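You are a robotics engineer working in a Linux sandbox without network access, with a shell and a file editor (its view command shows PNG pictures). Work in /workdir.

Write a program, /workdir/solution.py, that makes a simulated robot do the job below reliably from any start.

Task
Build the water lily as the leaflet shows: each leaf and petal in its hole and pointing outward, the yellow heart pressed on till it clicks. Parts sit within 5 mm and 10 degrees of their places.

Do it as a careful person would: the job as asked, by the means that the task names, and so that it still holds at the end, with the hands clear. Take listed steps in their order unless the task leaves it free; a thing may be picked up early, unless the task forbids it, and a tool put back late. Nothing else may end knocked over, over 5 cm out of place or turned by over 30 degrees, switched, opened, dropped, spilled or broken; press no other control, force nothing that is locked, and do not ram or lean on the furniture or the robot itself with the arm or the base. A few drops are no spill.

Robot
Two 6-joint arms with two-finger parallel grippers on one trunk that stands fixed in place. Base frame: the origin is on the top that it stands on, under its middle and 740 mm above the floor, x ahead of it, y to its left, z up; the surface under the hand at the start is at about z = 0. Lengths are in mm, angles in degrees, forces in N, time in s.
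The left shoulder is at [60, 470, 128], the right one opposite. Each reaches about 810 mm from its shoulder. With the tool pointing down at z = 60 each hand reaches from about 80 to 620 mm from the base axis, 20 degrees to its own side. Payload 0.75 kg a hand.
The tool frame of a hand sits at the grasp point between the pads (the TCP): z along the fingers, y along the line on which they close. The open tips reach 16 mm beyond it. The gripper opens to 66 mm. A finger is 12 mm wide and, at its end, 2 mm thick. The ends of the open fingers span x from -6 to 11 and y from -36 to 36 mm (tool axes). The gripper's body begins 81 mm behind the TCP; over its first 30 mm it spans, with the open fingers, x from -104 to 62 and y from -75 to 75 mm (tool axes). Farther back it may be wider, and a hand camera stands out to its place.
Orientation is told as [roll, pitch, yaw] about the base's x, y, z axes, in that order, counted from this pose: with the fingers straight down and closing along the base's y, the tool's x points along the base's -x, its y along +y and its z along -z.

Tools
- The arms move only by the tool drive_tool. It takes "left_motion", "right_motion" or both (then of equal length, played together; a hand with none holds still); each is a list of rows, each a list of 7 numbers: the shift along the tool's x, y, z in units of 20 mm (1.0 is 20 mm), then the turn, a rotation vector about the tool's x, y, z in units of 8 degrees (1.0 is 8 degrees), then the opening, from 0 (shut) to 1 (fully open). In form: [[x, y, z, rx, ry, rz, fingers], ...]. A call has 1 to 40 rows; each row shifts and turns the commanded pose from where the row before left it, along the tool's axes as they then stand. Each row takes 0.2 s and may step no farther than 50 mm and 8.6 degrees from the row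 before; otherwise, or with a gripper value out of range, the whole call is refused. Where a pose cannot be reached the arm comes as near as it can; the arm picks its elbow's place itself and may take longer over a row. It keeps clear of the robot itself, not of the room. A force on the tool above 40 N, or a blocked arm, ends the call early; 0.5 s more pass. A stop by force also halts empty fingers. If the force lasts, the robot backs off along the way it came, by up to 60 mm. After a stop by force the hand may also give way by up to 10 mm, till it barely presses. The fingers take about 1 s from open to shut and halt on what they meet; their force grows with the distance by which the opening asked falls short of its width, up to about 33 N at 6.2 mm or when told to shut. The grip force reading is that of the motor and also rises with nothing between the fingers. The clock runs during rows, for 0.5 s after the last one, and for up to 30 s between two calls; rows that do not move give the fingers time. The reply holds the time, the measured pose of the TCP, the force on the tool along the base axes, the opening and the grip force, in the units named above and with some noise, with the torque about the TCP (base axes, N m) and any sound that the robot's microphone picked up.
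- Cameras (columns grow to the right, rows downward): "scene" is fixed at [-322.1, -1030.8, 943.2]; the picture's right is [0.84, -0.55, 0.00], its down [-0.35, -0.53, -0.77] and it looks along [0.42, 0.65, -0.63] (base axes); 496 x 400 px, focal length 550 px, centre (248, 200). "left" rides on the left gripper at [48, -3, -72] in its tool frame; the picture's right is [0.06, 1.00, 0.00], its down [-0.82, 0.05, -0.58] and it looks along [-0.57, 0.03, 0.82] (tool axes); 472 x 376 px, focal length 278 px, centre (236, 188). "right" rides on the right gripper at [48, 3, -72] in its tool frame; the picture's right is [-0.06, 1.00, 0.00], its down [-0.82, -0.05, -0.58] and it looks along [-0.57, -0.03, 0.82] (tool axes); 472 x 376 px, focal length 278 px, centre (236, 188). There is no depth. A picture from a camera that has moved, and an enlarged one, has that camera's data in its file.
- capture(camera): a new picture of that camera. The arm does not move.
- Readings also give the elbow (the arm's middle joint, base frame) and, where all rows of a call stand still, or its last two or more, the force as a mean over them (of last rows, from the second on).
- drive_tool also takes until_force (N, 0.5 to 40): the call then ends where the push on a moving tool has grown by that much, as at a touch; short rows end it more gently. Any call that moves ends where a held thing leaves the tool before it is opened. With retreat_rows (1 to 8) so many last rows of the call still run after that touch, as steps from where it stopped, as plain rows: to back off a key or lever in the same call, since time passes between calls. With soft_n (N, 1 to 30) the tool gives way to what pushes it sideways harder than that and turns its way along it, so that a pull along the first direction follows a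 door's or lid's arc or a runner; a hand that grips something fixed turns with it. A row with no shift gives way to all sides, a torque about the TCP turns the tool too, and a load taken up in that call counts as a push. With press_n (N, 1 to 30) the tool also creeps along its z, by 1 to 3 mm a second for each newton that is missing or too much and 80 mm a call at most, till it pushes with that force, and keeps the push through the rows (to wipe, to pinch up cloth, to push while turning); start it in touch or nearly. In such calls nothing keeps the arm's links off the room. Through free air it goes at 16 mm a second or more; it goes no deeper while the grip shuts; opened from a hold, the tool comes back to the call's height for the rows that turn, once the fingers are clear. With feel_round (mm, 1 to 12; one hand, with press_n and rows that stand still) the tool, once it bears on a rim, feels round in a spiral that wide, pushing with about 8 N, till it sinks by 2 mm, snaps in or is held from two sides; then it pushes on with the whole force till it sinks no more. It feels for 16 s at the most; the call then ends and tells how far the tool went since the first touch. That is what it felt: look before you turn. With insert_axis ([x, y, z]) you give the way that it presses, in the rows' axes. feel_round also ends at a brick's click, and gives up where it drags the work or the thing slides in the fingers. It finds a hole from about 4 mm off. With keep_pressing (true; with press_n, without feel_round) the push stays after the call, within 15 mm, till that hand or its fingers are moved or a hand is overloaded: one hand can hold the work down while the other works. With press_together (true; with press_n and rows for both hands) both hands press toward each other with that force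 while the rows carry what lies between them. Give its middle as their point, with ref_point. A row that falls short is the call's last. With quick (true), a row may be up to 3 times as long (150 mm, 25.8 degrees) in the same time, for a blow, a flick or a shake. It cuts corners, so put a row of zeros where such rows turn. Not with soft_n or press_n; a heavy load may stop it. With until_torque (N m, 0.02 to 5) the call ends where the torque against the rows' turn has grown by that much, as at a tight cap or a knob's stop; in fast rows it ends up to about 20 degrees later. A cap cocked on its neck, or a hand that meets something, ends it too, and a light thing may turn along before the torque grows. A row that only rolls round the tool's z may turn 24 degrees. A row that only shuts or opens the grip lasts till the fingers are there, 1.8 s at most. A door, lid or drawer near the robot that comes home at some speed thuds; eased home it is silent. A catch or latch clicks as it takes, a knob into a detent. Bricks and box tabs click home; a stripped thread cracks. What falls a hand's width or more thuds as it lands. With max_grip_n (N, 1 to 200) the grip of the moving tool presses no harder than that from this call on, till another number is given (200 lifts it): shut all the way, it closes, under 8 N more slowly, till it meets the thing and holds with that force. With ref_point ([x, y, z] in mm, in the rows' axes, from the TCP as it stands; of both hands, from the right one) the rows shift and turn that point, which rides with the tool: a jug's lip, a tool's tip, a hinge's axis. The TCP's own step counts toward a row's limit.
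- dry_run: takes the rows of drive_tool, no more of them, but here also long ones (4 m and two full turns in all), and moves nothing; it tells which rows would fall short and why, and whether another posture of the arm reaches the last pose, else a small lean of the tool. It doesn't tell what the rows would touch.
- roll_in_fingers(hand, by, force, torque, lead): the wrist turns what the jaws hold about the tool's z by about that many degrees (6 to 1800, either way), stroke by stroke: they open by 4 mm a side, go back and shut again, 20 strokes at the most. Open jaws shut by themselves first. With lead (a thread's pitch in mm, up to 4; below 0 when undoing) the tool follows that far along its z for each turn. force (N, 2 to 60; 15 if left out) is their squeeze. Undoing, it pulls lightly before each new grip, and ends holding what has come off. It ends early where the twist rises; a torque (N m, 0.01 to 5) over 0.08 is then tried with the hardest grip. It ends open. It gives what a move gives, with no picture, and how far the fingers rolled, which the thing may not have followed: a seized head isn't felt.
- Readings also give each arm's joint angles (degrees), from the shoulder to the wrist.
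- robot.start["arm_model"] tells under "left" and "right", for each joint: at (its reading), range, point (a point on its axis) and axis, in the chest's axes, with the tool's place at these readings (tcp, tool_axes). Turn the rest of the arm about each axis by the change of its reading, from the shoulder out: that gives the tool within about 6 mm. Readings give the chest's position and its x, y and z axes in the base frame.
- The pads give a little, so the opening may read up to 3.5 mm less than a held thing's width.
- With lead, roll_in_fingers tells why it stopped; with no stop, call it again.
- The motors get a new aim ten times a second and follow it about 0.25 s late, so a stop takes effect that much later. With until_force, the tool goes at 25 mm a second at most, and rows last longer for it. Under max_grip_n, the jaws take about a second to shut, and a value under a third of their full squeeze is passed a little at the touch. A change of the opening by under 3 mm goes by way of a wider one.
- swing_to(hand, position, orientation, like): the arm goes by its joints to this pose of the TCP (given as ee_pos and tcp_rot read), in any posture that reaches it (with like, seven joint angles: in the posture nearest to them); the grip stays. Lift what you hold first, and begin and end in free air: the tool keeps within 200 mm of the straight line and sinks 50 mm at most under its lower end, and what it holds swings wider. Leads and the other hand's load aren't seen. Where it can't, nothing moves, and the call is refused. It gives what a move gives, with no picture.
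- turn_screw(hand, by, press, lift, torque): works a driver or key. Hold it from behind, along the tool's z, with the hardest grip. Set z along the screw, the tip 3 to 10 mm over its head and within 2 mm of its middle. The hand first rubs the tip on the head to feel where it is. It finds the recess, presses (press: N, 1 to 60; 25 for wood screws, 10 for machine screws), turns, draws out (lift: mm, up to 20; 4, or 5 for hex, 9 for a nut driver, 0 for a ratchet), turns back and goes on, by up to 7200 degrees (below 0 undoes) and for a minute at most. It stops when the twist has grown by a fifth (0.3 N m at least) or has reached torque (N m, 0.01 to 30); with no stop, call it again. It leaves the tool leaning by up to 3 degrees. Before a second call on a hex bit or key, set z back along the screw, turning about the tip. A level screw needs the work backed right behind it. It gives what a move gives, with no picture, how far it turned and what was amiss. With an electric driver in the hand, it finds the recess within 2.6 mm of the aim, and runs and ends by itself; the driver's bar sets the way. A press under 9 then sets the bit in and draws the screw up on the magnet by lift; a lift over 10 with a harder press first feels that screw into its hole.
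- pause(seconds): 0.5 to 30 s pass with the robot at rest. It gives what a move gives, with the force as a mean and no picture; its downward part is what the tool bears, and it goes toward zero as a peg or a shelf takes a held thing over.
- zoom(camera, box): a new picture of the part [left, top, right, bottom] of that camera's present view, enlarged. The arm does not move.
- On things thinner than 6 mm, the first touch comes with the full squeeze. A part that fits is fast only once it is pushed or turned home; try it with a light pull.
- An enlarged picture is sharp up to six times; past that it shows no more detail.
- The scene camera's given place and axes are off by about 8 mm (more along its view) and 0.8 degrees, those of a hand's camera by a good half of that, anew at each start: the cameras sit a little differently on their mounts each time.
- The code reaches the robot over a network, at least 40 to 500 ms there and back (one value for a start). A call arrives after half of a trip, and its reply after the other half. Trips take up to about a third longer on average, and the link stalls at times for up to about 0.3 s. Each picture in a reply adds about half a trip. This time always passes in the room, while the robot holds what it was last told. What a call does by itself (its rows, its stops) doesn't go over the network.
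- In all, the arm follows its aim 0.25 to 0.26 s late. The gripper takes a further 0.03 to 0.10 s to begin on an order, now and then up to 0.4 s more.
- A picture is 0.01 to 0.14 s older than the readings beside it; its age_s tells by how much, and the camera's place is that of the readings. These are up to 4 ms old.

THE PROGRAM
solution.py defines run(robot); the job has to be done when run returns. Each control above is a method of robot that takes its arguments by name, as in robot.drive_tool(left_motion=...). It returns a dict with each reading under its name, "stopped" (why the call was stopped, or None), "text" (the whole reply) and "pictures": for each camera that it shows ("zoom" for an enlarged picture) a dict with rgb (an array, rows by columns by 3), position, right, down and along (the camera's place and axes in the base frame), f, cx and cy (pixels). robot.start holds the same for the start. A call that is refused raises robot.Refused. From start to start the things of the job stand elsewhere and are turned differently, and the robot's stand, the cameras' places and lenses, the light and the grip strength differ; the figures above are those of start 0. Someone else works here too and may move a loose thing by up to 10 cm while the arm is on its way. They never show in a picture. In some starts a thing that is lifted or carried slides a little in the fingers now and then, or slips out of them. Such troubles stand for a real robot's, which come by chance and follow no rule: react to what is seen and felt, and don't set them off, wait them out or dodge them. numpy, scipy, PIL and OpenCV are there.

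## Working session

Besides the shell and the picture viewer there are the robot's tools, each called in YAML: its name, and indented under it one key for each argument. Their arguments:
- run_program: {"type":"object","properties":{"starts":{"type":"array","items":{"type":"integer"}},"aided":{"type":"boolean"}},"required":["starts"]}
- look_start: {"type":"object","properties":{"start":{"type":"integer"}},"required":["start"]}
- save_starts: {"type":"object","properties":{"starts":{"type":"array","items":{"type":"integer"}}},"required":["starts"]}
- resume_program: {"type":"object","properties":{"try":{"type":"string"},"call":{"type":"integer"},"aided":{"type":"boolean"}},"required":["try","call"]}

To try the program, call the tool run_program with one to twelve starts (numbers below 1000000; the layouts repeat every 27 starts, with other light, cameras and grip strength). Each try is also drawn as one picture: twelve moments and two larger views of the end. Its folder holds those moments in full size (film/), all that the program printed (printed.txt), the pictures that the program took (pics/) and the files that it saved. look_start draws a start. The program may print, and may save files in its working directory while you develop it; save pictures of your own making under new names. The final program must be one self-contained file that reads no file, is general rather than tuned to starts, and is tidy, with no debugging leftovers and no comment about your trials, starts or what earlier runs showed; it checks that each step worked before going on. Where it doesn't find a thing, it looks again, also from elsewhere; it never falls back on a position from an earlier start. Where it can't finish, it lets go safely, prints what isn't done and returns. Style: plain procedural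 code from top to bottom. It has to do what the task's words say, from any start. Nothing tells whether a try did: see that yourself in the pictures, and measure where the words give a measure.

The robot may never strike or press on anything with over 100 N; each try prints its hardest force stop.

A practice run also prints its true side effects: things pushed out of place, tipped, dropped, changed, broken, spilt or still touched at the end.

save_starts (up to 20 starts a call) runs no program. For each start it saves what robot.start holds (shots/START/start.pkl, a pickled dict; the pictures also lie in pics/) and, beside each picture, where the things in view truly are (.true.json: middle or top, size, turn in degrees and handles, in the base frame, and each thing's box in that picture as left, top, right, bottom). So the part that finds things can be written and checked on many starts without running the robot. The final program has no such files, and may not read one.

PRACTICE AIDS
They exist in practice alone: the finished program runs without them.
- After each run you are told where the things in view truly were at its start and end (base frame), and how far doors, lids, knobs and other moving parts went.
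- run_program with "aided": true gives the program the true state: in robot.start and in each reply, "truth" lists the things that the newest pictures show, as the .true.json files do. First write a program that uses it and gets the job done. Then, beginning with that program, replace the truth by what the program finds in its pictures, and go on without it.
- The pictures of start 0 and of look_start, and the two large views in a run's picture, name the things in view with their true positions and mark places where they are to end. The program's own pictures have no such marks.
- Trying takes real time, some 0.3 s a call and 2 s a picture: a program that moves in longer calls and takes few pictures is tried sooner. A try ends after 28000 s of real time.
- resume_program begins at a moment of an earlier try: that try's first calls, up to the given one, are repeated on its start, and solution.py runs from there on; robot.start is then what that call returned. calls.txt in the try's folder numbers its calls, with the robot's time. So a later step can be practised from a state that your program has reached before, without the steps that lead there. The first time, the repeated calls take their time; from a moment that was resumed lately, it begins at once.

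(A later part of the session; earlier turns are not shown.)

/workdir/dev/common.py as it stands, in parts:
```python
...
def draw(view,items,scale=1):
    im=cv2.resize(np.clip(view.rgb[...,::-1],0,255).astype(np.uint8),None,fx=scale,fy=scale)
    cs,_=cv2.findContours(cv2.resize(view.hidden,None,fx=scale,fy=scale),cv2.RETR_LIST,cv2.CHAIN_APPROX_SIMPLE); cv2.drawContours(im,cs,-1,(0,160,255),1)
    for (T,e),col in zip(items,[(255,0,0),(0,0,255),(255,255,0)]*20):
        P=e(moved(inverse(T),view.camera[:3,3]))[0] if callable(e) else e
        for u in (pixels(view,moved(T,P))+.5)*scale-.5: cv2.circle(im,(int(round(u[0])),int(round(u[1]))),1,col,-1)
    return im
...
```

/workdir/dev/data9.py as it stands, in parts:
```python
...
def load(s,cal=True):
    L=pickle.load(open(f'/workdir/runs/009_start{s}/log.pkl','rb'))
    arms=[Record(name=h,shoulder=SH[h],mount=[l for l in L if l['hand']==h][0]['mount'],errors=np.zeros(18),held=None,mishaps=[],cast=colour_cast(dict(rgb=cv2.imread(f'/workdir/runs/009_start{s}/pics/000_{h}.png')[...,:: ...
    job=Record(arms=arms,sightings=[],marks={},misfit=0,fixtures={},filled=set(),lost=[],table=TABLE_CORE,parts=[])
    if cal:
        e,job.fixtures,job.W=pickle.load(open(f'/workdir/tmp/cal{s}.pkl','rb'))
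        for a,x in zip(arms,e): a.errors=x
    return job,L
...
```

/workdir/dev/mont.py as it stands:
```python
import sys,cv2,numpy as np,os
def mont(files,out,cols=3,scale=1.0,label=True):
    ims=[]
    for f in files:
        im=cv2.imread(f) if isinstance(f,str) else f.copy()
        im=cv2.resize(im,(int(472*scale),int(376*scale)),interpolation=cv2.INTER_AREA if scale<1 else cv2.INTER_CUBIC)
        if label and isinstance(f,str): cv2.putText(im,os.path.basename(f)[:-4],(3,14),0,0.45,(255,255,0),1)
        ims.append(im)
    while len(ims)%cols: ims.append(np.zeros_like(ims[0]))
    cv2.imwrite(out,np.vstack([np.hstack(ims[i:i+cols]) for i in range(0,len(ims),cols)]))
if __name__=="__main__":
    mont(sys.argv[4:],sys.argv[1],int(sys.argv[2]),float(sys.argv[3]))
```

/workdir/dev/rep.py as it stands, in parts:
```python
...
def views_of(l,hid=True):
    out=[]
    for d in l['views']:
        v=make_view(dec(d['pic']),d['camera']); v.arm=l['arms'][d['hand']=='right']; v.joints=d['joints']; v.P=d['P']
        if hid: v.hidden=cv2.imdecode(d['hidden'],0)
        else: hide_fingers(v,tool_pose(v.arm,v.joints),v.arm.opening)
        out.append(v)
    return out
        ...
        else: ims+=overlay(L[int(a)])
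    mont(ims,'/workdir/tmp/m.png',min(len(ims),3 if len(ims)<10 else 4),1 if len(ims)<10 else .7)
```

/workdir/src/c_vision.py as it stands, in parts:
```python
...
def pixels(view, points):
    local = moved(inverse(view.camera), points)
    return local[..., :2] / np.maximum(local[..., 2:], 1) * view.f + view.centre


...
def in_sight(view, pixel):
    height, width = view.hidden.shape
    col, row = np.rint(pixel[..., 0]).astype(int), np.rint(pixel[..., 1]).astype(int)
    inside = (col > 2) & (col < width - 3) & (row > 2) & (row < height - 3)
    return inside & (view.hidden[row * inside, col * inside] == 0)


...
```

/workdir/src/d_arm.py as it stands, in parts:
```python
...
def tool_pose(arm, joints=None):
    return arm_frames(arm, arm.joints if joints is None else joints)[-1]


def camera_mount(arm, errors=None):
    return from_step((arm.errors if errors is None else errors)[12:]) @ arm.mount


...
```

```bash
cd /workdir; cat src/a_base.py | sed -n 1,95p; sed -n 1,130p src/b_models.py
```

```text
"""Builds the water lily: three leaves, five large petals, five small petals, then the heart.

Things are found by fitting their edges to the pictures. Lengths are in mm, angles in degrees,
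and poses are 4 x 4 matrices in the base frame unless a name says otherwise.
"""
from functools import lru_cache
from types import SimpleNamespace as Record

import cv2
import numpy as np
from scipy.optimize import least_squares
from scipy.spatial.transform import Rotation

# ---------------------------------------------------------------- geometry

UP = np.array([0.0, 0.0, 1.0])


def turn(axes, degrees):
    """One rotation, or a stack of them, from Euler angles."""
    shape = np.shape(degrees) if len(axes) == 1 else np.shape(degrees)[:-1]
    return Rotation.from_euler(axes, np.reshape(degrees, (-1, len(axes))), degrees=True).as_matrix().reshape(*shape, 3, 3)


def pose(rotation=np.eye(3), place=(0, 0, 0)):
    """One pose, or a stack of them."""
    out = np.zeros(np.broadcast_shapes(np.shape(rotation)[:-2], np.shape(place)[:-1]) + (4, 4))
    out[..., :3, :3], out[..., :3, 3], out[..., 3, 3] = rotation, place, 1
    return out


def shift(x, y, z):
    return pose(place=(x, y, z))


def inverse(frame):
    return np.linalg.inv(frame)


def moved(frame, points):
    """Points of a frame, or of a stack of frames, in the parent's axes."""
    points = np.asarray(points, float)
    if points.ndim == 1:
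        return frame[..., :3, :3] @ points + frame[..., :3, 3]
    return points @ np.swapaxes(frame[..., :3, :3], -1, -2) + frame[..., None, :3, 3]


def from_step(step):
    return pose(cv2.Rodrigues(np.radians(step[3:]))[0], step[:3])


def to_step(frame):
    """Shift and rotation vector of a pose."""
    spin = Rotation.from_matrix(frame[..., :3, :3]).as_rotvec(degrees=True)
    return np.concatenate([frame[..., :3, 3], spin], -1)


def length(vectors):
    return np.linalg.norm(vectors, axis=-1)


def unit(vectors):
    return vectors / (length(vectors)[..., None] + 1e-12)


def angle(a, b):
    return np.degrees(np.arccos(np.clip((unit(a) * unit(b)).sum(-1), -1, 1)))


def aligning(a, b):
    """The smallest rotation that takes direction a to direction b."""
    return Rotation.align_vectors([b], [a])[0].as_matrix()


def heading(vector):
    return np.degrees(np.arctan2(vector[..., 1], vector[..., 0]))


def flat_pose(x, y, yaw):
    return pose(turn("z", yaw), (x, y, 0))


def flattened(frame):
    return flat_pose(*frame[:2, 3], heading(frame[:3, 0]))


def ring(radius, z, count):
    around = np.arange(count) * 2 * np.pi / count
    return np.c_[radius * np.cos(around), radius * np.sin(around), np.full(count, float(z))]


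def grid(*axes):
    return np.stack(np.meshgrid(*axes, indexing="ij"), -1).reshape(-1, len(axes)).astype(float)


# ---------------------------------------------------------------- the shapes of the kit
# A leaf's or petal's frame lies where its peg meets its block: z up the block, y along the blade.
# The heart's frame lies in the middle of its foot, the pad's and a board's on the table.

BLOCK_LOW, BLOCK_HIGH, BEVEL = np.array([-6.52, -5.93, 0]), np.array([6.52, 5.93, 14.85]), 1.4
PEG_HALF, PEG_LENGTH, PEG_TAPER, HOLE_HALF = 4.47, 13.0, 1.25, 4.68
# Height of the blade's plane over the frame's origin, its slope, and half of its outline.
#BLADES
BLADES = {
    "leaf": (2.11, 6.0, [
        (1.9, 58.9), (3.9, 56.7), (5.6, 54.2), (7.4, 51.8), (9.2, 49.4), (10.9, 46.9), (12.4, 44.3),
        (13.7, 41.5), (14.9, 38.8), (15.9, 36.0), (16.7, 33.0), (17.1, 30.1), (16.9, 27.1), (16.2, 24.1),
        (14.8, 21.4), (13.0, 19.0), (11.1, 16.7), (9.2, 14.4), (7.3, 12.1), (5.6, 9.7)]),
    "large petal": (5.78, 24.2, [
        (2.0, 60.0), (5.0, 59.0), (8.0, 57.7), (10.7, 56.1), (13.3, 54.3), (15.8, 52.3), (18.1, 50.2),
        (20.1, 47.7), (21.8, 44.8), (22.8, 41.8), (23.2, 38.6), (23.1, 35.5), (22.4, 32.5), (21.3, 29.7),
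        (20.0, 27.0), (18.3, 24.5), (16.6, 22.0), (14.8, 19.6), (12.7, 17.5), (10.5, 15.3), (8.4, 13.2),
        (6.3, 10.9)]),
    "small petal": (3.49, 47.8, [
        (2.1, 51.1), (5.0, 49.9), (7.8, 48.3), (10.4, 46.5), (12.8, 44.5), (15.0, 42.2), (16.7, 39.4),
        (17.9, 36.4), (18.2, 33.2), (18.0, 30.0), (17.1, 27.1), (15.7, 24.3), (14.3, 21.6), (12.5, 19.1),
        (10.5, 16.9), (8.5, 14.7), (6.4, 12.5)]),
}
#END
HEART_STEM = [(7.95, 0.0), (8.55, 0.6), (8.55, 16.5)]
HEART_HEAD = [(8.55, 16.5), (13.6, 21.2), (13.6, 30.9), (8.5, 36.0)]
PAD_RADIUS, PAD_TOP, TIER_RADIUS, TIER_TOP, PIN_RADIUS, PIN_TOP = 79.0, 20.0, 38.0, 33.0, 3.9, 45.0
# The leaflet's steps in order: kind, then radius, height and directions of its places on the pad.
STEPS = [("leaf", 66.0, PAD_TOP, (0, 144, 216)),
         ("large petal", 50.0, PAD_TOP, (36, 108, 180, 252, 324)),
         ("small petal", 26.5, TIER_TOP, (0, 72, 144, 216, 288)),
         ("heart", 0.0, TIER_TOP, (0,))]
SEATS = [(kind, pose(turn("z", direction - 90)) @ shift(0, radius, z))
         for kind, radius, z, directions in STEPS for direction in directions]
# A leaf or petal droops a little in its hole.
SEATED = [frame if kind == "heart" else frame @ pose(turn("x", -1.5), (0, 0.2, 0.3)) for kind, frame in SEATS]
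BOARD_HALF, BOARD_TOP, SOCKET_HALF, SOCKET_TOP = np.array([120.0, 110.0]), 8.0, 12.8, 23.0
SOCKETS = {"petal board": [(-80, -90), (0, -90), (80, -90), (-40, 25), (40, 25)],
           "leaf board": [(x, y) for x in (-90, -30, 30, 90) for y in (-85.2, 20)]}

# The leaflet's frame lies in the middle of its lower edge, with x toward its back.
LEAFLET_HALF = np.array([150.0, 210.0])
LEAFLET_FACE = pose(turn("y", -62)) @ shift(LEAFLET_HALF[0], 0, 0)


def line_edges(lines, count):
    """Edge points, tangents and weights along straight lines given by their ends."""
    lines = np.array(lines, float)
    run = lines[:, 1] - lines[:, 0]
    points = lines[:, None, 0] + run[:, None] * ((np.arange(count) + 0.7) / (count + 0.4))[:, None]
    return points.reshape(-1, 3), np.repeat(unit(run), count, 0), np.ones(len(lines) * count)


def ring_edges(radius, z, count):
    points = ring(radius, z, count)
    return points, np.c_[-points[:, 1], points[:, 0], np.zeros(count)] / radius, np.ones(count)


def rectangle(frame, half_x, half_y):
    corners = moved(frame, np.array([[1, 1, 0], [-1, 1, 0], [-1, -1, 0], [1, -1, 0]]) * [half_x, half_y, 0])
    return list(zip(corners, np.roll(corners, 1, 0)))


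def joined(*edge_sets):
    return tuple(np.concatenate(column) for column in zip(*edge_sets))


def only(edges, keep, weight=1.0):
    return edges[0][keep], edges[1][keep], edges[2][keep] * weight


def behind_box(points, eye, low, high):
    """Whether a box lies between each point and the eye."""
    way = eye - points + 1e-9
    a, b = (low - points) / way, (high - points) / way
    return np.maximum(np.minimum(a, b).max(1), 0) < np.maximum(a, b).min(1)


def behind_drum(points, eye, radius, top):
    """Whether an upright drum round the origin lies between each point and the eye."""
    way = (eye - points)[:, :2]
    last = np.maximum(top - points[:, 2], 0) / np.maximum(eye[2] - points[:, 2], 1)
    nearest = np.clip(-(points[:, :2] * way).sum(1) / (way * way + 1e-9).sum(1), 0, last)
    return (last > 0) & (length(points[:, :2] + nearest[:, None] * way) < radius)


@lru_cache
def cube_edges():
    """Points on a unit cube's edges, with the edge's direction and its two faces' normals."""
    axes = np.eye(3)
    rows = [(t * axes[i] + a * axes[i - 1] + b * axes[i - 2], axes[i], a * axes[i - 1], b * axes[i - 2])
            for i in range(3) for a in (-1, 1) for b in (-1, 1) for t in (-0.75, -0.25, 0.25, 0.75)]
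    return [np.array(column) for column in zip(*rows)]


def box_edges(low, high, bevel, eye):
    """A bevelled box's edges as the eye sees them; those of its outline count most."""
    points, tangents, face_a, face_b = cube_edges()
    points = (low + high) / 2 + points * ((high - low) / 2 - bevel)
    sight = unit(eye - points)
    a, b = (sight * face_a).sum(1), (sight * face_b).sum(1)
    outline = (a > 0) != (b > 0)
    out = np.where(outline[:, None], abs(b)[:, None] * face_a + abs(a)[:, None] * face_b, face_a + face_b)
    edges = points + bevel * unit(out), tangents, np.where(outline, 1.0, 0.5)
    return only(edges, outline | (np.minimum(a, b) > 0.15))


@lru_cache
def blade(kind):
    """The blade's frame and its outline, flat in that frame and in the part's frame."""
    height, slope, half = BLADES[kind]
    frame = pose(turn("x", slope), (0, 0, height))
    flat = np.vstack([np.array(half)[::-1] * [-1, 1], half])
    outline = moved(frame, np.c_[flat, np.zeros(len(flat))])
    return Record(frame=frame, half=np.array(half)[::-1], outline=outline, tangents=unit(np.gradient(outline, axis=0)))


def behind_blade(kind, points, eye):
    """Whether the blade lies between each point and the eye."""
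    sheet = blade(kind)
    points, eye = ((place - sheet.frame[:3, 3]) @ sheet.frame[:3, :3] for place in (points, eye))
    share = points[:, 2] / (points[:, 2] - eye[2] + 1e-9)
    cross = points + share[:, None] * (eye - points)
    return (share > 0) & (abs(cross[:, 0]) < np.interp(cross[:, 1], *sheet.half.T[::-1], left=0, right=0))


def behind_block(points, eye):
    return behind_box(points, eye, BLOCK_LOW - 0.3, BLOCK_HIGH + 0.3)
```

```bash
cd /workdir; cat src/c_vision.py | sed -n 1,75p; sed -n 1,60p src/i_survey.py
```

```text
# ---------------------------------------------------------------- fitting edges to pictures

OPPONENTS = np.float32([[1.5, -1.5, 0], [0.5, 0.5, -1], [0.25, 0.25, 0.25]])


def make_view(picture, camera):
    """A picture, its camera's pose, and how strongly its colour changes in each direction."""
    rgb = cv2.GaussianBlur(picture["rgb"].astype(np.float32), (0, 0), 0.8)
    colours = cv2.transform(rgb, OPPONENTS)
    gain = 20 / (cv2.GaussianBlur(rgb.mean(2), (0, 0), 5)[..., None] + 40)
    dx, dy = cv2.Sobel(colours, -1, 1, 0) * gain, cv2.Sobel(colours, -1, 0, 1) * gain
    change = np.dstack([(dx * dx).sum(2), (dx * dy).sum(2), (dy * dy).sum(2)])
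    centre = np.array([picture["cx"], picture["cy"]]) - 0.5
    return Record(rgb=rgb, change=change, f=picture["f"], centre=centre, camera=camera,
                  hidden=np.zeros(rgb.shape[:2], np.uint8), colours={})


def pixels(view, points):
    local = moved(inverse(view.camera), points)
    return local[..., :2] / np.maximum(local[..., 2:], 1) * view.f + view.centre


def on_plane(view, pixel, z):
    """Where the rays through pixels meet a level plane."""
    flat = (np.asarray(pixel) - view.centre) / view.f
    ray = np.concatenate([flat, np.ones_like(flat[..., :1])], -1) @ view.camera[:3, :3].T
    return view.camera[:3, 3] + ray * (z - view.camera[2, 3]) / np.minimum(ray[..., 2:], -1e-3)


def in_sight(view, pixel):
    height, width = view.hidden.shape
    col, row = np.rint(pixel[..., 0]).astype(int), np.rint(pixel[..., 1]).astype(int)
    inside = (col > 2) & (col < width - 3) & (row > 2) & (row < height - 3)
    return inside & (view.hidden[row * inside, col * inside] == 0)


def hide(view, points, margin):
    """Marks what a convex body covers in the view, and a margin in mm round it."""
    local = moved(inverse(view.camera), points)
    ahead = local[:, 2] > 4
    if ahead.sum() > 2:
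        hull = cv2.convexHull(pixels(view, points[ahead]).round().astype(np.int32))
        cv2.fillConvexPoly(view.hidden, hull, 1)
        cv2.polylines(view.hidden, [hull], True, 1, 1 + int(2 * margin * view.f / local[:, 2].max()))


def without(view, bodies, margin=1.5):
    """A copy of the view in which these convex bodies are hidden."""
    view = Record(**{**vars(view), "hidden": view.hidden.copy()})
    for body in bodies:
        hide(view, body, margin)
    return view


def strength_across(change, nx, ny):
    across = change[..., 0] * nx * nx + 2 * change[..., 1] * nx * ny + change[..., 2] * ny * ny
    along = change[..., 0] + change[..., 2] - across
    return np.sqrt(np.maximum(across - 2 * along, 0))


def match_edges(view, frame, edges, reach):
    """For each model edge point in sight, the offset to the best picture edge within reach (mm)."""
    relative = inverse(view.camera) @ frame
    points, tangents, weights = edges(-relative[:3, 3] @ relative[:3, :3])
    local = moved(relative, points)
    pixel = local[:, :2] / np.maximum(local[:, 2:], 1) * view.f + view.centre
    keep = in_sight(view, pixel) & (local[:, 2] > 20)
    if keep.sum() < 3:
        return None
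    points, local, pixel, weights = points[keep], local[keep], pixel[keep], weights[keep]
    along = tangents[keep] @ relative[:3, :3].T
    flat = local[:, :2] / local[:, 2:]
    along = along[:, :2] - flat * along[:, 2:]
    weights = weights * np.minimum(1.5 * length(along), 1)
    normal = unit(along[:, ::-1] * [1, -1])
# ---------------------------------------------------------------- surveying the table

TABLE_CORE = Record(near=-40, far=560, right=-570, left=595)  # What is table before its edges are seen.


def colours(view):
    """Which pixels show wood, something grey, or the colour of each kind of part."""
    if not view.colours:
        logs, glare = np.log(view.rgb + 10), view.rgb[..., 0] > 235
        red, yellow = np.moveaxis(logs[..., :2] - logs[..., 1:] - view.arm.cast * ~glare[..., None], -1, 0)
        size = int(48 * view.f / max(view.camera[2, 3], 100))
        lighter = cv2.morphologyEx(logs, cv2.MORPH_TOPHAT, np.ones((size, size)))
        cream = (yellow - 2.2 * red > 0.12) & (yellow > 0.18) & ~glare
        white = (red < 0.1) & (yellow < 0.17) & (lighter[..., 2] > 0.12) & (glare | (lighter[..., 1] > 0.2))
        view.colours.update({
            "wood": (yellow > 0.15) & (glare | (red + yellow > 0.36)) & (red < 0.4),
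            "grey": (abs(red) < 0.16) & (yellow < 0.08 + 0.5 * red) & (view.rgb[..., 1] > 60),
            "leaf": (red < -0.13) & (yellow - red > 0.25), "large petal": (red > 0.15) & (yellow < -0.08),
            "small petal": (cream | white) & (red > -0.035) & (yellow < 0.65) & (yellow > -0.08) & (view.rgb[..., 1] > 90),
            "heart": (yellow > 0.5) & (yellow > 1.8 * red + 0.3) & (red > -0.1)})
    return view.colours


def seen_share(views, colour, points):
    """The share of the views that show this colour at each point, and how many have it in sight."""
    hits, count = np.zeros(points.shape[:-1]), np.zeros(points.shape[:-1])
    for view in views:
        pixel = pixels(view, points)
        seen = in_sight(view, pixel) & (length(points - view.camera[:3, 3]) < 560)
        col, row = np.rint(pixel[seen]).astype(int).T
        hits[seen] += colours(view)[colour][row, col]
        count += seen
    return hits / np.maximum(count, 1), count


def table_cells(size, z):
    xs, ys = np.arange(-160, 760, size), np.arange(-900, 900, size)
    return grid(xs, ys, [z]).reshape(len(xs), len(ys), 3)


def peak(cells, values):
    return cells[np.unravel_index(values.argmax(), values.shape)]


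def on_table(job, points, margin=0.0):
    low, high = np.array([[job.table.near, job.table.right], [job.table.far, job.table.left]])
    return ((points[..., :2] > low + margin) & (points[..., :2] < high - margin)).all(-1)


def survey(job, middle=(300, 0), half=(360, 900), distance=350):
    """Takes pictures from above till they cover this part of the table."""
    cells, views = table_cells(20, 0), []
    wanted = (abs(cells[..., :2] - middle) < half).all(-1) & on_table(job, cells, -90 if job.table is TABLE_CORE else 0)
    for arm in job.arms:
        wanted &= length(cells[..., :2] - arm.shoulder[:2]) > 115
    for arm in sorted(job.arms, key=lambda arm: arm.joints[1], reverse=True):
        unseen = wanted & (cells[..., 1] * arm.shoulder[1] >= 0)
        while cv2.blur(unseen * 1.0, (3, 3)).max() > 0.6:
            target = peak(cells, cv2.GaussianBlur(unseen * 1.0, (0, 0), 4) * unseen)
            unseen &= length(cells - target) > 50
```

```bash
cd /workdir; for s in 3 10 12 14 17 19 25; do echo "=== $s"; awk '/PICK/{p=1} /inspect/{split($0,a," "); if(!p){ if ($0 ~ / 0\.[0-4][0-9]\//) print "  early", $0 } else if ($0 ~ / 0\.[4-9][0-9]\// && prev !~ /lay down/ && prev2 !~ /lay down/) print "  late", $0} {prev2=prev; prev=$0}' runs/012_start$s/trace.txt | cut -c1-100 | head -24; done
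```

```text
=== 3
  early 34 c110 t309 inspect small petal 0.30/55 [259. 258. -8.] tilt 49
  early 39 c122 t345 inspect small petal 0.26/36 [152. 272. -7.] tilt 60
  early 40 c124 t349 inspect small petal 0.24/52 [297. 157. 11.] tilt 113
  early 41 c126 t353 inspect small petal 0.23/50 [298. 157. 7.] tilt 108
  early 42 c128 t359 inspect small petal 0.31/51 [117. 367. 16.] tilt 93
  late 169 c365 t875 inspect large petal 0.93/77 [279. 485. 20.] tilt 46
  late 170 c367 t880 inspect large petal 0.89/160 [279. 485. 20.] tilt 46
  late 206 c446 t1028 inspect small petal 0.40/40 [254. 249. 33.] tilt 76
  late 210 c454 t1043 inspect small petal 0.43/36 [428. 2. -8.] tilt 104
  late 231 c494 t1127 inspect small petal 0.46/35 [439. 104. 9.] tilt 46
  late 240 c519 t1182 inspect small petal 0.42/32 [435. 7. 30.] tilt 65
  late 241 c521 t1185 inspect small petal 0.67/22 [454. 87. 17.] tilt 45
  late 243 c525 t1193 inspect small petal 0.40/37 [403. 54. 59.] tilt 174
  late 262 c557 t1253 inspect small petal 0.41/40 [432. 4. -14.] tilt 94
  late 270 c580 t1300 inspect small petal 0.43/32 [436. 7. 33.] tilt 64
  late 271 c582 t1304 inspect small petal 0.52/26 [438. 100. 32.] tilt 49
  late 287 c620 t1392 inspect small petal 0.80/78 [ 208. -232. 15.] tilt 145
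  late 288 c622 t1397 inspect small petal 0.71/158 [ 208. -231. 17.] tilt 146
  late 374 c782 t1778 inspect leaf 0.95/57 [488. 25. 21.] tilt 0
  late 375 c784 t1781 inspect leaf 0.92/107 [488. 25. 21.] tilt 1
  late 391 c788 t1789 inspect leaf 0.95/57 [488. 25. 21.] tilt 1
  late 392 c790 t1792 inspect leaf 0.90/107 [488. 25. 21.] tilt 0
  late 408 c794 t1801 inspect leaf 0.95/58 [488. 25. 21.] tilt 1
  late 409 c796 t1805 inspect leaf 0.92/107 [488. 25. 21.] tilt 0
=== 10
  early 24 c83 t246 inspect large petal 0.36/76 [ 637. -484. 44.] tilt 146
  early 25 c85 t251 inspect large petal 0.28/44 [ 656. -398. 7.] tilt 97
  early 26 c87 t255 inspect large petal 0.34/53 [ 687. -486. -15.] tilt 58
  early 27 c89 t258 inspect large petal 0.38/75 [ 630. -463. 30.] tilt 149
  early 28 c91 t263 inspect large petal 0.25/44 [ 643. -396. 5.] tilt 97
  early 29 c93 t266 inspect large petal 0.29/53 [ 694. -473. -16.] tilt 63
  early 44 c126 t359 inspect small petal 0.48/71 [193. 365. 16.] tilt 157
  early 45 c128 t363 inspect small petal 0.39/124 [193. 365. 6.] tilt 101
  late 121 c281 t695 inspect large petal 0.78/79 [193. 364. 15.] tilt 157
  late 122 c283 t699 inspect large petal 0.73/166 [194. 364. 17.] tilt 159
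=== 12
  early 24 c87 t239 inspect large petal 0.34/73 [ 645. -526. 30.] tilt 81
  early 25 c89 t244 inspect large petal 0.24/50 [ 686. -491. 1.] tilt 84
  early 26 c91 t248 inspect large petal 0.27/43 [ 709. -536. 9.] tilt 98
  early 27 c93 t251 inspect large petal 0.32/81 [ 629. -510. 26.] tilt 151
  early 28 c95 t255 inspect large petal 0.30/33 [ 712. -534. 20.] tilt 106
  early 29 c97 t260 inspect large petal 0.29/43 [ 700. -548. -1.] tilt 90
  early 46 c133 t362 inspect small petal 0.29/52 [ 558. -526. 14.] tilt 107
  early 47 c135 t372 inspect small petal 0.37/49 [ 86. 364. -2.] tilt 84
  early 48 c137 t381 inspect small petal 0.32/58 [ 628. -527. 43.] tilt 160
  early 49 c140 t396 inspect small petal 0.27/50 [ -66. -402. 27.] tilt 91
  early 50 c142 t405 inspect small petal 0.33/53 [ 560. -512. 7.] tilt 98
  early 51 c144 t411 inspect small petal 0.32/46 [ 102. -365. 39.] tilt 96
  late 112 c256 t639 inspect large petal 0.41/28 [414. 139. 1.] tilt 53
  late 114 c264 t652 inspect large petal 0.42/62 [393. 57. 2.] tilt 97
  late 115 c266 t655 inspect large petal 0.41/62 [394. 62. 7.] tilt 99
  late 116 c268 t659 inspect large petal 0.46/61 [392. 63. 10.] tilt 99
  late 118 c272 t668 inspect large petal 0.41/62 [393. 63. 6.] tilt 99
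  late 120 c276 t674 inspect large petal 0.44/60 [436. 81. 13.] tilt 87
  late 138 c316 t758 inspect large petal 0.41/60 [437. 82. -1.] tilt 90
  late 139 c318 t761 inspect large petal 0.42/61 [389. 61. 12.] tilt 97
  late 140 c320 t764 inspect large petal 0.52/45 [346. 76. 12.] tilt 86
  late 142 c324 t774 inspect large petal 0.43/61 [391. 62. 10.] tilt 99
  late 144 c328 t780 inspect large petal 0.45/60 [434. 82. -9.] tilt 84
  late 164 c367 t868 inspect large petal 0.40/61 [389. 61. 10.] tilt 96
=== 14
  early 40 c125 t373 inspect small petal 0.30/53 [ 583. -371. 0.] tilt 91
  early 43 c131 t390 inspect small petal 0.27/52 [ 595. -486. 0.] tilt 75
  early 44 c133 t396 inspect small petal 0.43/45 [ 300. -536. -38.] tilt 43
  early 45 c135 t402 inspect small petal 0.36/62 [ 582. -465. -6.] tilt 79
  early 46 c137 t407 inspect small petal 0.34/52 [ 381. -553. -5.] tilt 56
  early 47 c139 t412 inspect small petal 0.27/39 [ 663. -361. -3.] tilt 89
  late 52 c156 t455 inspect leaf 0.94/63 [153. -71. 13.] tilt 19
  late 53 c158 t460 inspect leaf 0.91/125 [153. -71. 14.] tilt 20
  late 190 c410 t1016 inspect small petal 0.44/36 [186. 281. -8.] tilt 103
  late 192 c416 t1028 inspect small petal 0.42/34 [ 88. 357. -3.] tilt 81
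  late 195 c422 t1044 inspect small petal 0.44/42 [363. 452. -36.] tilt 38
  late 196 c424 t1048 inspect small petal 0.49/40 [248. 398. -32.] tilt 28
  late 198 c428 t1058 inspect small petal 0.50/20 [254. 271. 17.] tilt 97
  late 199 c430 t1063 inspect small petal 0.50/20 [254. 271. 17.] tilt 97
  late 201 c434 t1072 inspect small petal 0.41/42 [173. 252. 14.] tilt 78
  late 221 c472 t1146 inspect small petal 0.44/43 [176. 224. -16.] tilt 92
  late 223 c478 t1158 inspect small petal 0.40/52 [-81. 227. 1.] tilt 65
  late 225 c482 t1169 inspect small petal 0.45/42 [263. -55. -34.] tilt 28
  late 227 c486 t1180 inspect small petal 0.46/51 [-82. 269. -26.] tilt 51
  late 229 c490 t1193 inspect small petal 0.46/43 [367. 1. -22.] tilt 25
  late 232 c496 t1210 inspect small petal 0.41/42 [167. 252. 27.] tilt 72
  late 233 c498 t1214 inspect small petal 0.46/33 [192. 272. 30.] tilt 68
  late 235 c502 t1221 inspect small petal 0.46/24 [221. 268. 18.] tilt 81
  late 237 c506 t1230 inspect small petal 0.40/46 [192. 281. 9.] tilt 38
=== 17
  early 25 c89 t241 inspect large petal 0.30/57 [ 629. -428. 50.] tilt 106
  early 26 c91 t246 inspect large petal 0.31/56 [ 705. -426. -32.] tilt 77
  early 28 c97 t270 inspect large petal 0.34/77 [ 621. -444. 30.] tilt 147
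  early 29 c99 t274 inspect large petal 0.26/48 [ 613. -432. 28.] tilt 91
  early 44 c134 t372 inspect small petal 0.34/36 [173. 495. 30.] tilt 98
  late 118 c270 t652 inspect large petal 0.68/22 [452. 184. -8.] tilt 55
  late 122 c282 t673 inspect large petal 0.43/61 [367. 204. 11.] tilt 99
  late 123 c284 t676 inspect large petal 0.47/61 [366. 204. 3.] tilt 98
  late 125 c288 t686 inspect large petal 0.47/61 [366. 204. 3.] tilt 99
  late 127 c292 t696 inspect large petal 0.43/61 [366. 202. 3.] tilt 98
  late 128 c294 t699 inspect large petal 0.47/61 [331. 229. 7.] tilt 86
  late 148 c337 t775 inspect large petal 0.43/61 [367. 204. 11.] tilt 98
  late 149 c339 t778 inspect large petal 0.47/61 [367. 204. 3.] tilt 97
  late 151 c343 t787 inspect large petal 0.46/61 [366. 204. 3.] tilt 99
  late 153 c347 t797 inspect large petal 0.44/49 [388. 245. 12.] tilt 87
  late 155 c351 t807 inspect large petal 0.47/60 [331. 230. 7.] tilt 86
  late 191 c453 t1000 inspect large petal 0.49/47 [337. 181. 11.] tilt 44
  late 193 c457 t1009 inspect large petal 0.45/49 [395. 186. 2.] tilt 61
  late 194 c459 t1013 inspect large petal 0.42/62 [376. 202. 5.] tilt 33
  late 196 c463 t1022 inspect large petal 0.49/46 [386. 247. 10.] tilt 88
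  late 198 c467 t1030 inspect large petal 0.40/61 [366. 202. 10.] tilt 98
  late 214 c494 t1088 inspect large petal 0.49/12 [389. 111. 6.] tilt 87
  late 215 c496 t1091 inspect large petal 0.40/35 [385. 127. 23.] tilt 113
  late 217 c508 t1125 inspect large petal 0.47/45 [330. 174. 14.] tilt 89
=== 19
  early 22 c80 t240 inspect large petal 0.35/74 [ 624. -551. 24.] tilt 81
  early 23 c82 t244 inspect large petal 0.25/61 [ 687. -512. -2.] tilt 77
  early 24 c84 t249 inspect large petal 0.28/54 [ 698. -519. -22.] tilt 76
  early 25 c86 t254 inspect large petal 0.29/70 [ 629. -526. 43.] tilt 82
  early 26 c88 t258 inspect large petal 0.36/60 [ 699. -519. -40.] tilt 87
  early 27 c90 t263 inspect large petal 0.38/73 [ 624. -515. 28.] tilt 81
  early 28 c92 t267 inspect large petal 0.28/44 [ 673. -593. 4.] tilt 98
  early 39 c115 t334 inspect small petal 0.47/71 [215. 479. 15.] tilt 159
  early 40 c117 t338 inspect small petal 0.43/130 [215. 479. 18.] tilt 156
  early 41 c119 t345 inspect small petal 0.46/51 [478. 275. 2.] tilt 14
  early 42 c121 t350 inspect small petal 0.33/109 [477. 278. 2.] tilt 55
  early 49 c136 t397 inspect small petal 0.39/49 [ 595. -469. 0.] tilt 92
  early 50 c139 t408 inspect small petal 0.42/49 [244. 461. 47.] tilt 140
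  early 51 c142 t420 inspect small petal 0.36/54 [ 613. -534. -4.] tilt 75
  late 120 c271 t700 inspect large petal 0.48/10 [263. 47. 23.] tilt 92
  late 121 c273 t706 inspect large petal 0.42/47 [294. 68. -12.] tilt 71
  late 123 c280 t728 inspect large petal 0.40/51 [332. 118. 6.] tilt 61
  late 124 c282 t731 inspect large petal 0.41/62 [340. 86. 6.] tilt 99
  late 125 c284 t735 inspect large petal 0.49/46 [303. 68. 12.] tilt 44
  late 127 c288 t745 inspect large petal 0.48/60 [344. 40. 8.] tilt 85
  late 148 c332 t844 inspect large petal 0.41/76 [381. 87. 28.] tilt 64
  late 149 c334 t847 inspect large petal 0.43/61 [337. 84. 11.] tilt 99
  late 150 c336 t851 inspect large petal 0.48/45 [295. 63. 15.] tilt 88
  late 152 c340 t860 inspect large petal 0.48/61 [336. 87. 4.] tilt 100
=== 25
  late 618 c1474 t3515 inspect leaf 0.83/50 [ 58. -128. 7.] tilt 91
  late 619 c1476 t3519 inspect leaf 0.77/111 [ 58. -128. 7.] tilt 91
```

```bash
cd /workdir; sed -n 60,140p src/i_survey.py; for s in 12 14 17 19; do echo == $s; awk '/PICK/{p=1} p&&/inspect/&&/ 0\.[6-9][0-9]\/1[0-9][0-9]/' runs/012_start$s/trace.txt | cut -c1-90 | awk '{k=$5 $6 $8 $9; if(!(k in S)) print; S[k]=1}' | head -12; done
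```

```text
            unseen &= length(cells - target) > 50
            if look_at(job, [arm], target, distance):
                views.append(snap(job, arm))
                unseen &= seen_share(views[-1:], "wood", cells)[1] == 0
    return views


def measure_table(job, views):
    """Finds the table's edges; walls may rise behind the far one and the left one."""
    cells = table_cells(10, 0)
    share, count = seen_share(views, "wood", cells)
    votes = (share - 0.3) * (count > 0)
    xs, ys = cells[:, 0, 0], cells[0, :, 1]
    along_y = np.cumsum(votes[(xs > 180) & (xs < 550)].sum(0)) - 1e-6 * ys
    along_x = np.cumsum(votes[:, along_y.argmin():along_y.argmax()].sum(1)) - 1e-6 * xs
    job.table = Record(near=min(xs[along_x.argmin()], TABLE_CORE.near), far=max(xs[along_x.argmax()], TABLE_CORE.far),
                       right=min(ys[along_y.argmin()], TABLE_CORE.right), left=max(ys[along_y.argmax()], TABLE_CORE.left))


def find_leaflet(job, views):
    """Finds the place where the leaflet's lower edge and sides part the wood from the paper."""
    (high, wide), steps = LEAFLET_HALF, np.linspace(-0.95, 0.95, 10)
    inside, outside = (np.vstack([moved(LEAFLET_FACE, grid((steps - 1) * high / 2, (-wide - margin, wide + margin), [0])),
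                                  grid([-margin * (1 if margin > 0 else 0.5)], steps * wide, [max(-margin, 0)])])
                       for margin in (-8, 8))
    best = np.array([job.table.far - 170, 0, 0])
    for spans, sizes in (((110, 500, 15), (11, 20, 5)), ((12, 24, 4), (3, 4, 1))):
        places = best + grid(*(np.arange(-span, span + 1, size) for span, size in zip(spans, sizes)))
        frames = pose(turn("z", places[:, 2]), places * [1, 1, 0])
        score = 0
        for points, sign in ((outside, 1), (inside, -1)):
            share, count = seen_share(views, "wood", moved(frames, points))
            score += sign * ((share - 0.5) * (count > 0)) @ np.repeat([1, 3], [20, 10])
        best = places[score.argmax()]
    job.fixtures["leaflet"] = flat_pose(*best)


def fixture_spots(job, views, colour, size, z):
    """Where on the table this colour fills the most of a square of this size, best first."""
    cells = table_cells(10, z)
    filling = cv2.blur(seen_share(views, colour, cells)[0] * on_table(job, cells) * (cells[..., 0] < job.table.far - 70),
                       (size // 10,) * 2, borderType=cv2.BORDER_CONSTANT)
    while filling.max() > 0.2:
        spot = peak(cells, filling)
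        filling[length(cells - spot) < 0.9 * size] = 0
        yield spot


def find_fixtures(job, views, names, colour, size, z):
    """Looks closer at the places where the views show the colour of the pad or of the boards."""
    before = len(job.sightings)
    for spot in fixture_spots(job, views, colour, size, z):
        names = [name for name in names if all(s.mark is not job.marks.get(name) for s in job.sightings[before:])]
        for distance in (330, 260):
            arm = names and look_at(job, job.arms, spot, distance)
            if not arm:
                break
            view = snap(job, arm)
            near = min(fixture_spots(job, [view], colour, size, z), key=lambda other: length(other - spot), default=spot)
            if sight_fixture(job, view, names, flat_pose(*near[:2], 0), ANY_YAW, 60):
                break
    return len(job.sightings) > before


def map_table(job):
    """Finds the pad, the boards, the leaflet and the table's edges. Gives views of the whole table."""
    views = survey(job)
    if not find_fixtures(job, views, ["pad"], "leaf", 150, 15):
        raise Setback("the pad is not to be seen")
    find_fixtures(job, views, list(SOCKETS), "grey", 230, 8)
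    calibrate(job)
    for view in views:
        view.camera = tool_pose(view.arm, view.joints) @ camera_mount(view.arm)
    measure_table(job, views)
    find_leaflet(job, views)
    return views


== 12
207 c491 t1154 inspect small petal 0.79/108 [ 385. -331. 7.] tilt 91
215 c549 t1324 inspect large petal 0.74/119 [452. 451. 16.] tilt 90
224 c571 t1382 inspect large petal 0.91/141 [106. 141. 11.] tilt 38
283 c685 t1634 inspect small petal 0.87/137 [534. 610. 9.] tilt 60
307 c738 t1750 inspect small petal 0.90/135 [ 77. 119. 9.] tilt 60
331 c787 t1873 inspect small petal 0.72/155 [ 64. 125. 14.] tilt 145
340 c810 t1934 inspect small petal 0.89/135 [134. 178. 10.] tilt 60
== 14
53 c158 t460 inspect leaf 0.91/125 [153. -71. 14.] tilt 20
277 c588 t1412 inspect small petal 0.85/140 [154. -6. 10.] tilt 59
281 c600 t1456 inspect small petal 0.79/106 [393. -89. 16.] tilt 78
309 c673 t1628 inspect small petal 0.88/139 [272. 667. 10.] tilt 60
332 c726 t1738 inspect heart 0.91/122 [472. 142. 32.] tilt 138
343 c760 t1828 inspect heart 0.89/107 [267. 76. 36.] tilt 179
352 c781 t1883 inspect heart 0.88/134 [104. -74. 8.] tilt 75
361 c801 t1934 inspect heart 0.88/112 [ 90. -76. 0.] tilt 0
393 c837 t2015 inspect leaf 0.90/123 [210. 309. 21.] tilt 3
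410 c843 t2032 inspect leaf 0.93/123 [210. 309. 21.] tilt 3
427 c849 t2049 inspect leaf 0.91/123 [209. 309. 21.] tilt 3
461 c861 t2084 inspect leaf 0.89/123 [210. 309. 21.] tilt 3
== 17
87 c218 t552 inspect leaf 0.91/129 [165. 13. 13.] tilt 19
171 c404 t908 inspect large petal 0.93/142 [160. 62. 11.] tilt 39
275 c879 t2107 inspect large petal 0.82/147 [169. 584. 12.] tilt 39
284 c900 t2155 inspect large petal 0.93/142 [156. -13. 12.] tilt 39
338 c998 t2359 inspect small petal 0.85/135 [155. -6. 9.] tilt 60
362 c1047 t2465 inspect small petal 0.86/135 [154. -6. 9.] tilt 60
391 c1109 t2592 inspect small petal 0.88/137 [153. -8. 9.] tilt 60
== 19
175 c390 t980 inspect large petal 0.73/160 [477. 274. 17.] tilt 165
193 c429 t1080 inspect large petal 0.93/142 [ 82. 150. 12.] tilt 40
240 c593 t1518 inspect large petal 0.79/167 [214. 479. 17.] tilt 161
251 c621 t1582 inspect large petal 0.82/156 [539. 475. 16.] tilt 165
260 c641 t1636 inspect large petal 0.94/142 [564. 529. 12.] tilt 39
329 c778 t1963 inspect small petal 0.77/136 [ 104. -105. 9.] tilt 60
353 c825 t2088 inspect small petal 0.91/131 [ 108. -137. 10.] tilt 60
400 c882 t2215 inspect leaf 0.86/121 [384. 36. 21.] tilt 3
417 c888 t2228 inspect leaf 0.85/121 [384. 36. 21.] tilt 3
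451 c900 t2254 inspect leaf 0.84/121 [384. 36. 21.] tilt 3
485 c912 t2281 inspect leaf 0.79/121 [384. 36. 20.] tilt 2
502 c918 t2294 inspect leaf 0.87/121 [384. 36. 21.] tilt 3
```

```bash
cd /workdir/dev; cat common.py | head -60; cat > t2.py <<'E'
from rep import *
cases=[('012_start12',(385,-331)),('012_start12',(452,451)),('012_start14',(393,-89)),('012_start17',(169,584)),('012_start19',(477,274)),('012_start19',(214,479)),('012_start3',(208,-231)),('012_start10',(194,364))]
ims=[]
for r,p in cases:
    L=pickle.load(open(f'/workdir/runs/{r}/log00.pkl','rb'))
    V=views_of(L[0]); l=[x for x in L if 'inspect' in x['text']][0]
    n=0
    for v in V:
        a=l['arms'][v.arm.name=='right']; v.camera=tool_pose(a,v.joints)@camera_mount(a)
        u=pixels(v,np.array([*p,15.]))
        if in_sight(v,u) and n<3:
            im=cv2.getRectSubPix(np.ascontiguousarray(draw(v,[])),(90,90),tuple(map(float,u))); im=cv2.resize(im,(230,230),interpolation=cv2.INTER_CUBIC)
            cv2.putText(im,f'{r[9:]} {p}',(3,14),0,0.45,(255,255,0),1); ims.append(im); n+=1
mont(ims,'/workdir/tmp/m.png',6,1)
E
python t2.py
```

```text
import os
os.environ["OMP_NUM_THREADS"]=os.environ["OPENBLAS_NUM_THREADS"]="1"
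import glob,pickle,sys,time,json
for _f in sorted(glob.glob('/workdir/src/[a-y]_*.py')): exec(compile(open(_f).read(),_f,'exec'))
from mont import mont
np.set_printoptions(precision=2,suppress=True,linewidth=200)
def cam_of(p):
    u,_,v=np.linalg.svd(np.array([p["right"],p["down"],p["along"]],float).T); return pose(u@v,p["position"])
def draw(view,items,scale=1):
    im=cv2.resize(np.clip(view.rgb[...,::-1],0,255).astype(np.uint8),None,fx=scale,fy=scale)
    cs,_=cv2.findContours(cv2.resize(view.hidden,None,fx=scale,fy=scale),cv2.RETR_LIST,cv2.CHAIN_APPROX_SIMPLE); cv2.drawContours(im,cs,-1,(0,160,255),1)
    for (T,e),col in zip(items,[(255,0,0),(0,0,255),(255,255,0)]*20):
        P=e(moved(inverse(T),view.camera[:3,3]))[0] if callable(e) else e
        for u in (pixels(view,moved(T,P))+.5)*scale-.5: cv2.circle(im,(int(round(u[0])),int(round(u[1]))),1,col,-1)
    return im
SH={"left":np.array([60.,470,128]),"right":np.array([60.,-470,128])}
def qof(r,h): return np.delete(r[h+"_joint angles"],2)*([-1,1,1,-1,1,-1] if h=="left" else 1)
def rpose(r,h): return pose(turn("xyz",r[h+"_tcp_rot"])@DOWN,r[h+"_ee_pos"])
def mountfit(p,r,h):
    v=make_view(p,np.eye(4)); X=inverse(rpose(r,h))@cam_of(p); best=None; e=finger_edges(r[h+"_opening"])
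    for dz in range(-12,13,4):
        T=shift(0,0,dz)@inverse(X); P,D,w=only(e,e[0][:,2]>-5)
        sc,sh=slide_over(v,moved(T,P)[None],(D@T[:3,:3].T)[None],w[None],1,14)
        f=fit_edges([v],shift(*sh[0])@T,lambda _:e,(3,3,2,2,1,1,.5),inverse(X),(5,5,5,.3,.3,.3))
        if best is None or f.share>best.share: best=f
    return inverse(best.pose)

def dec(p): return dict(p,rgb=cv2.imdecode(p['rgb'],1))
```

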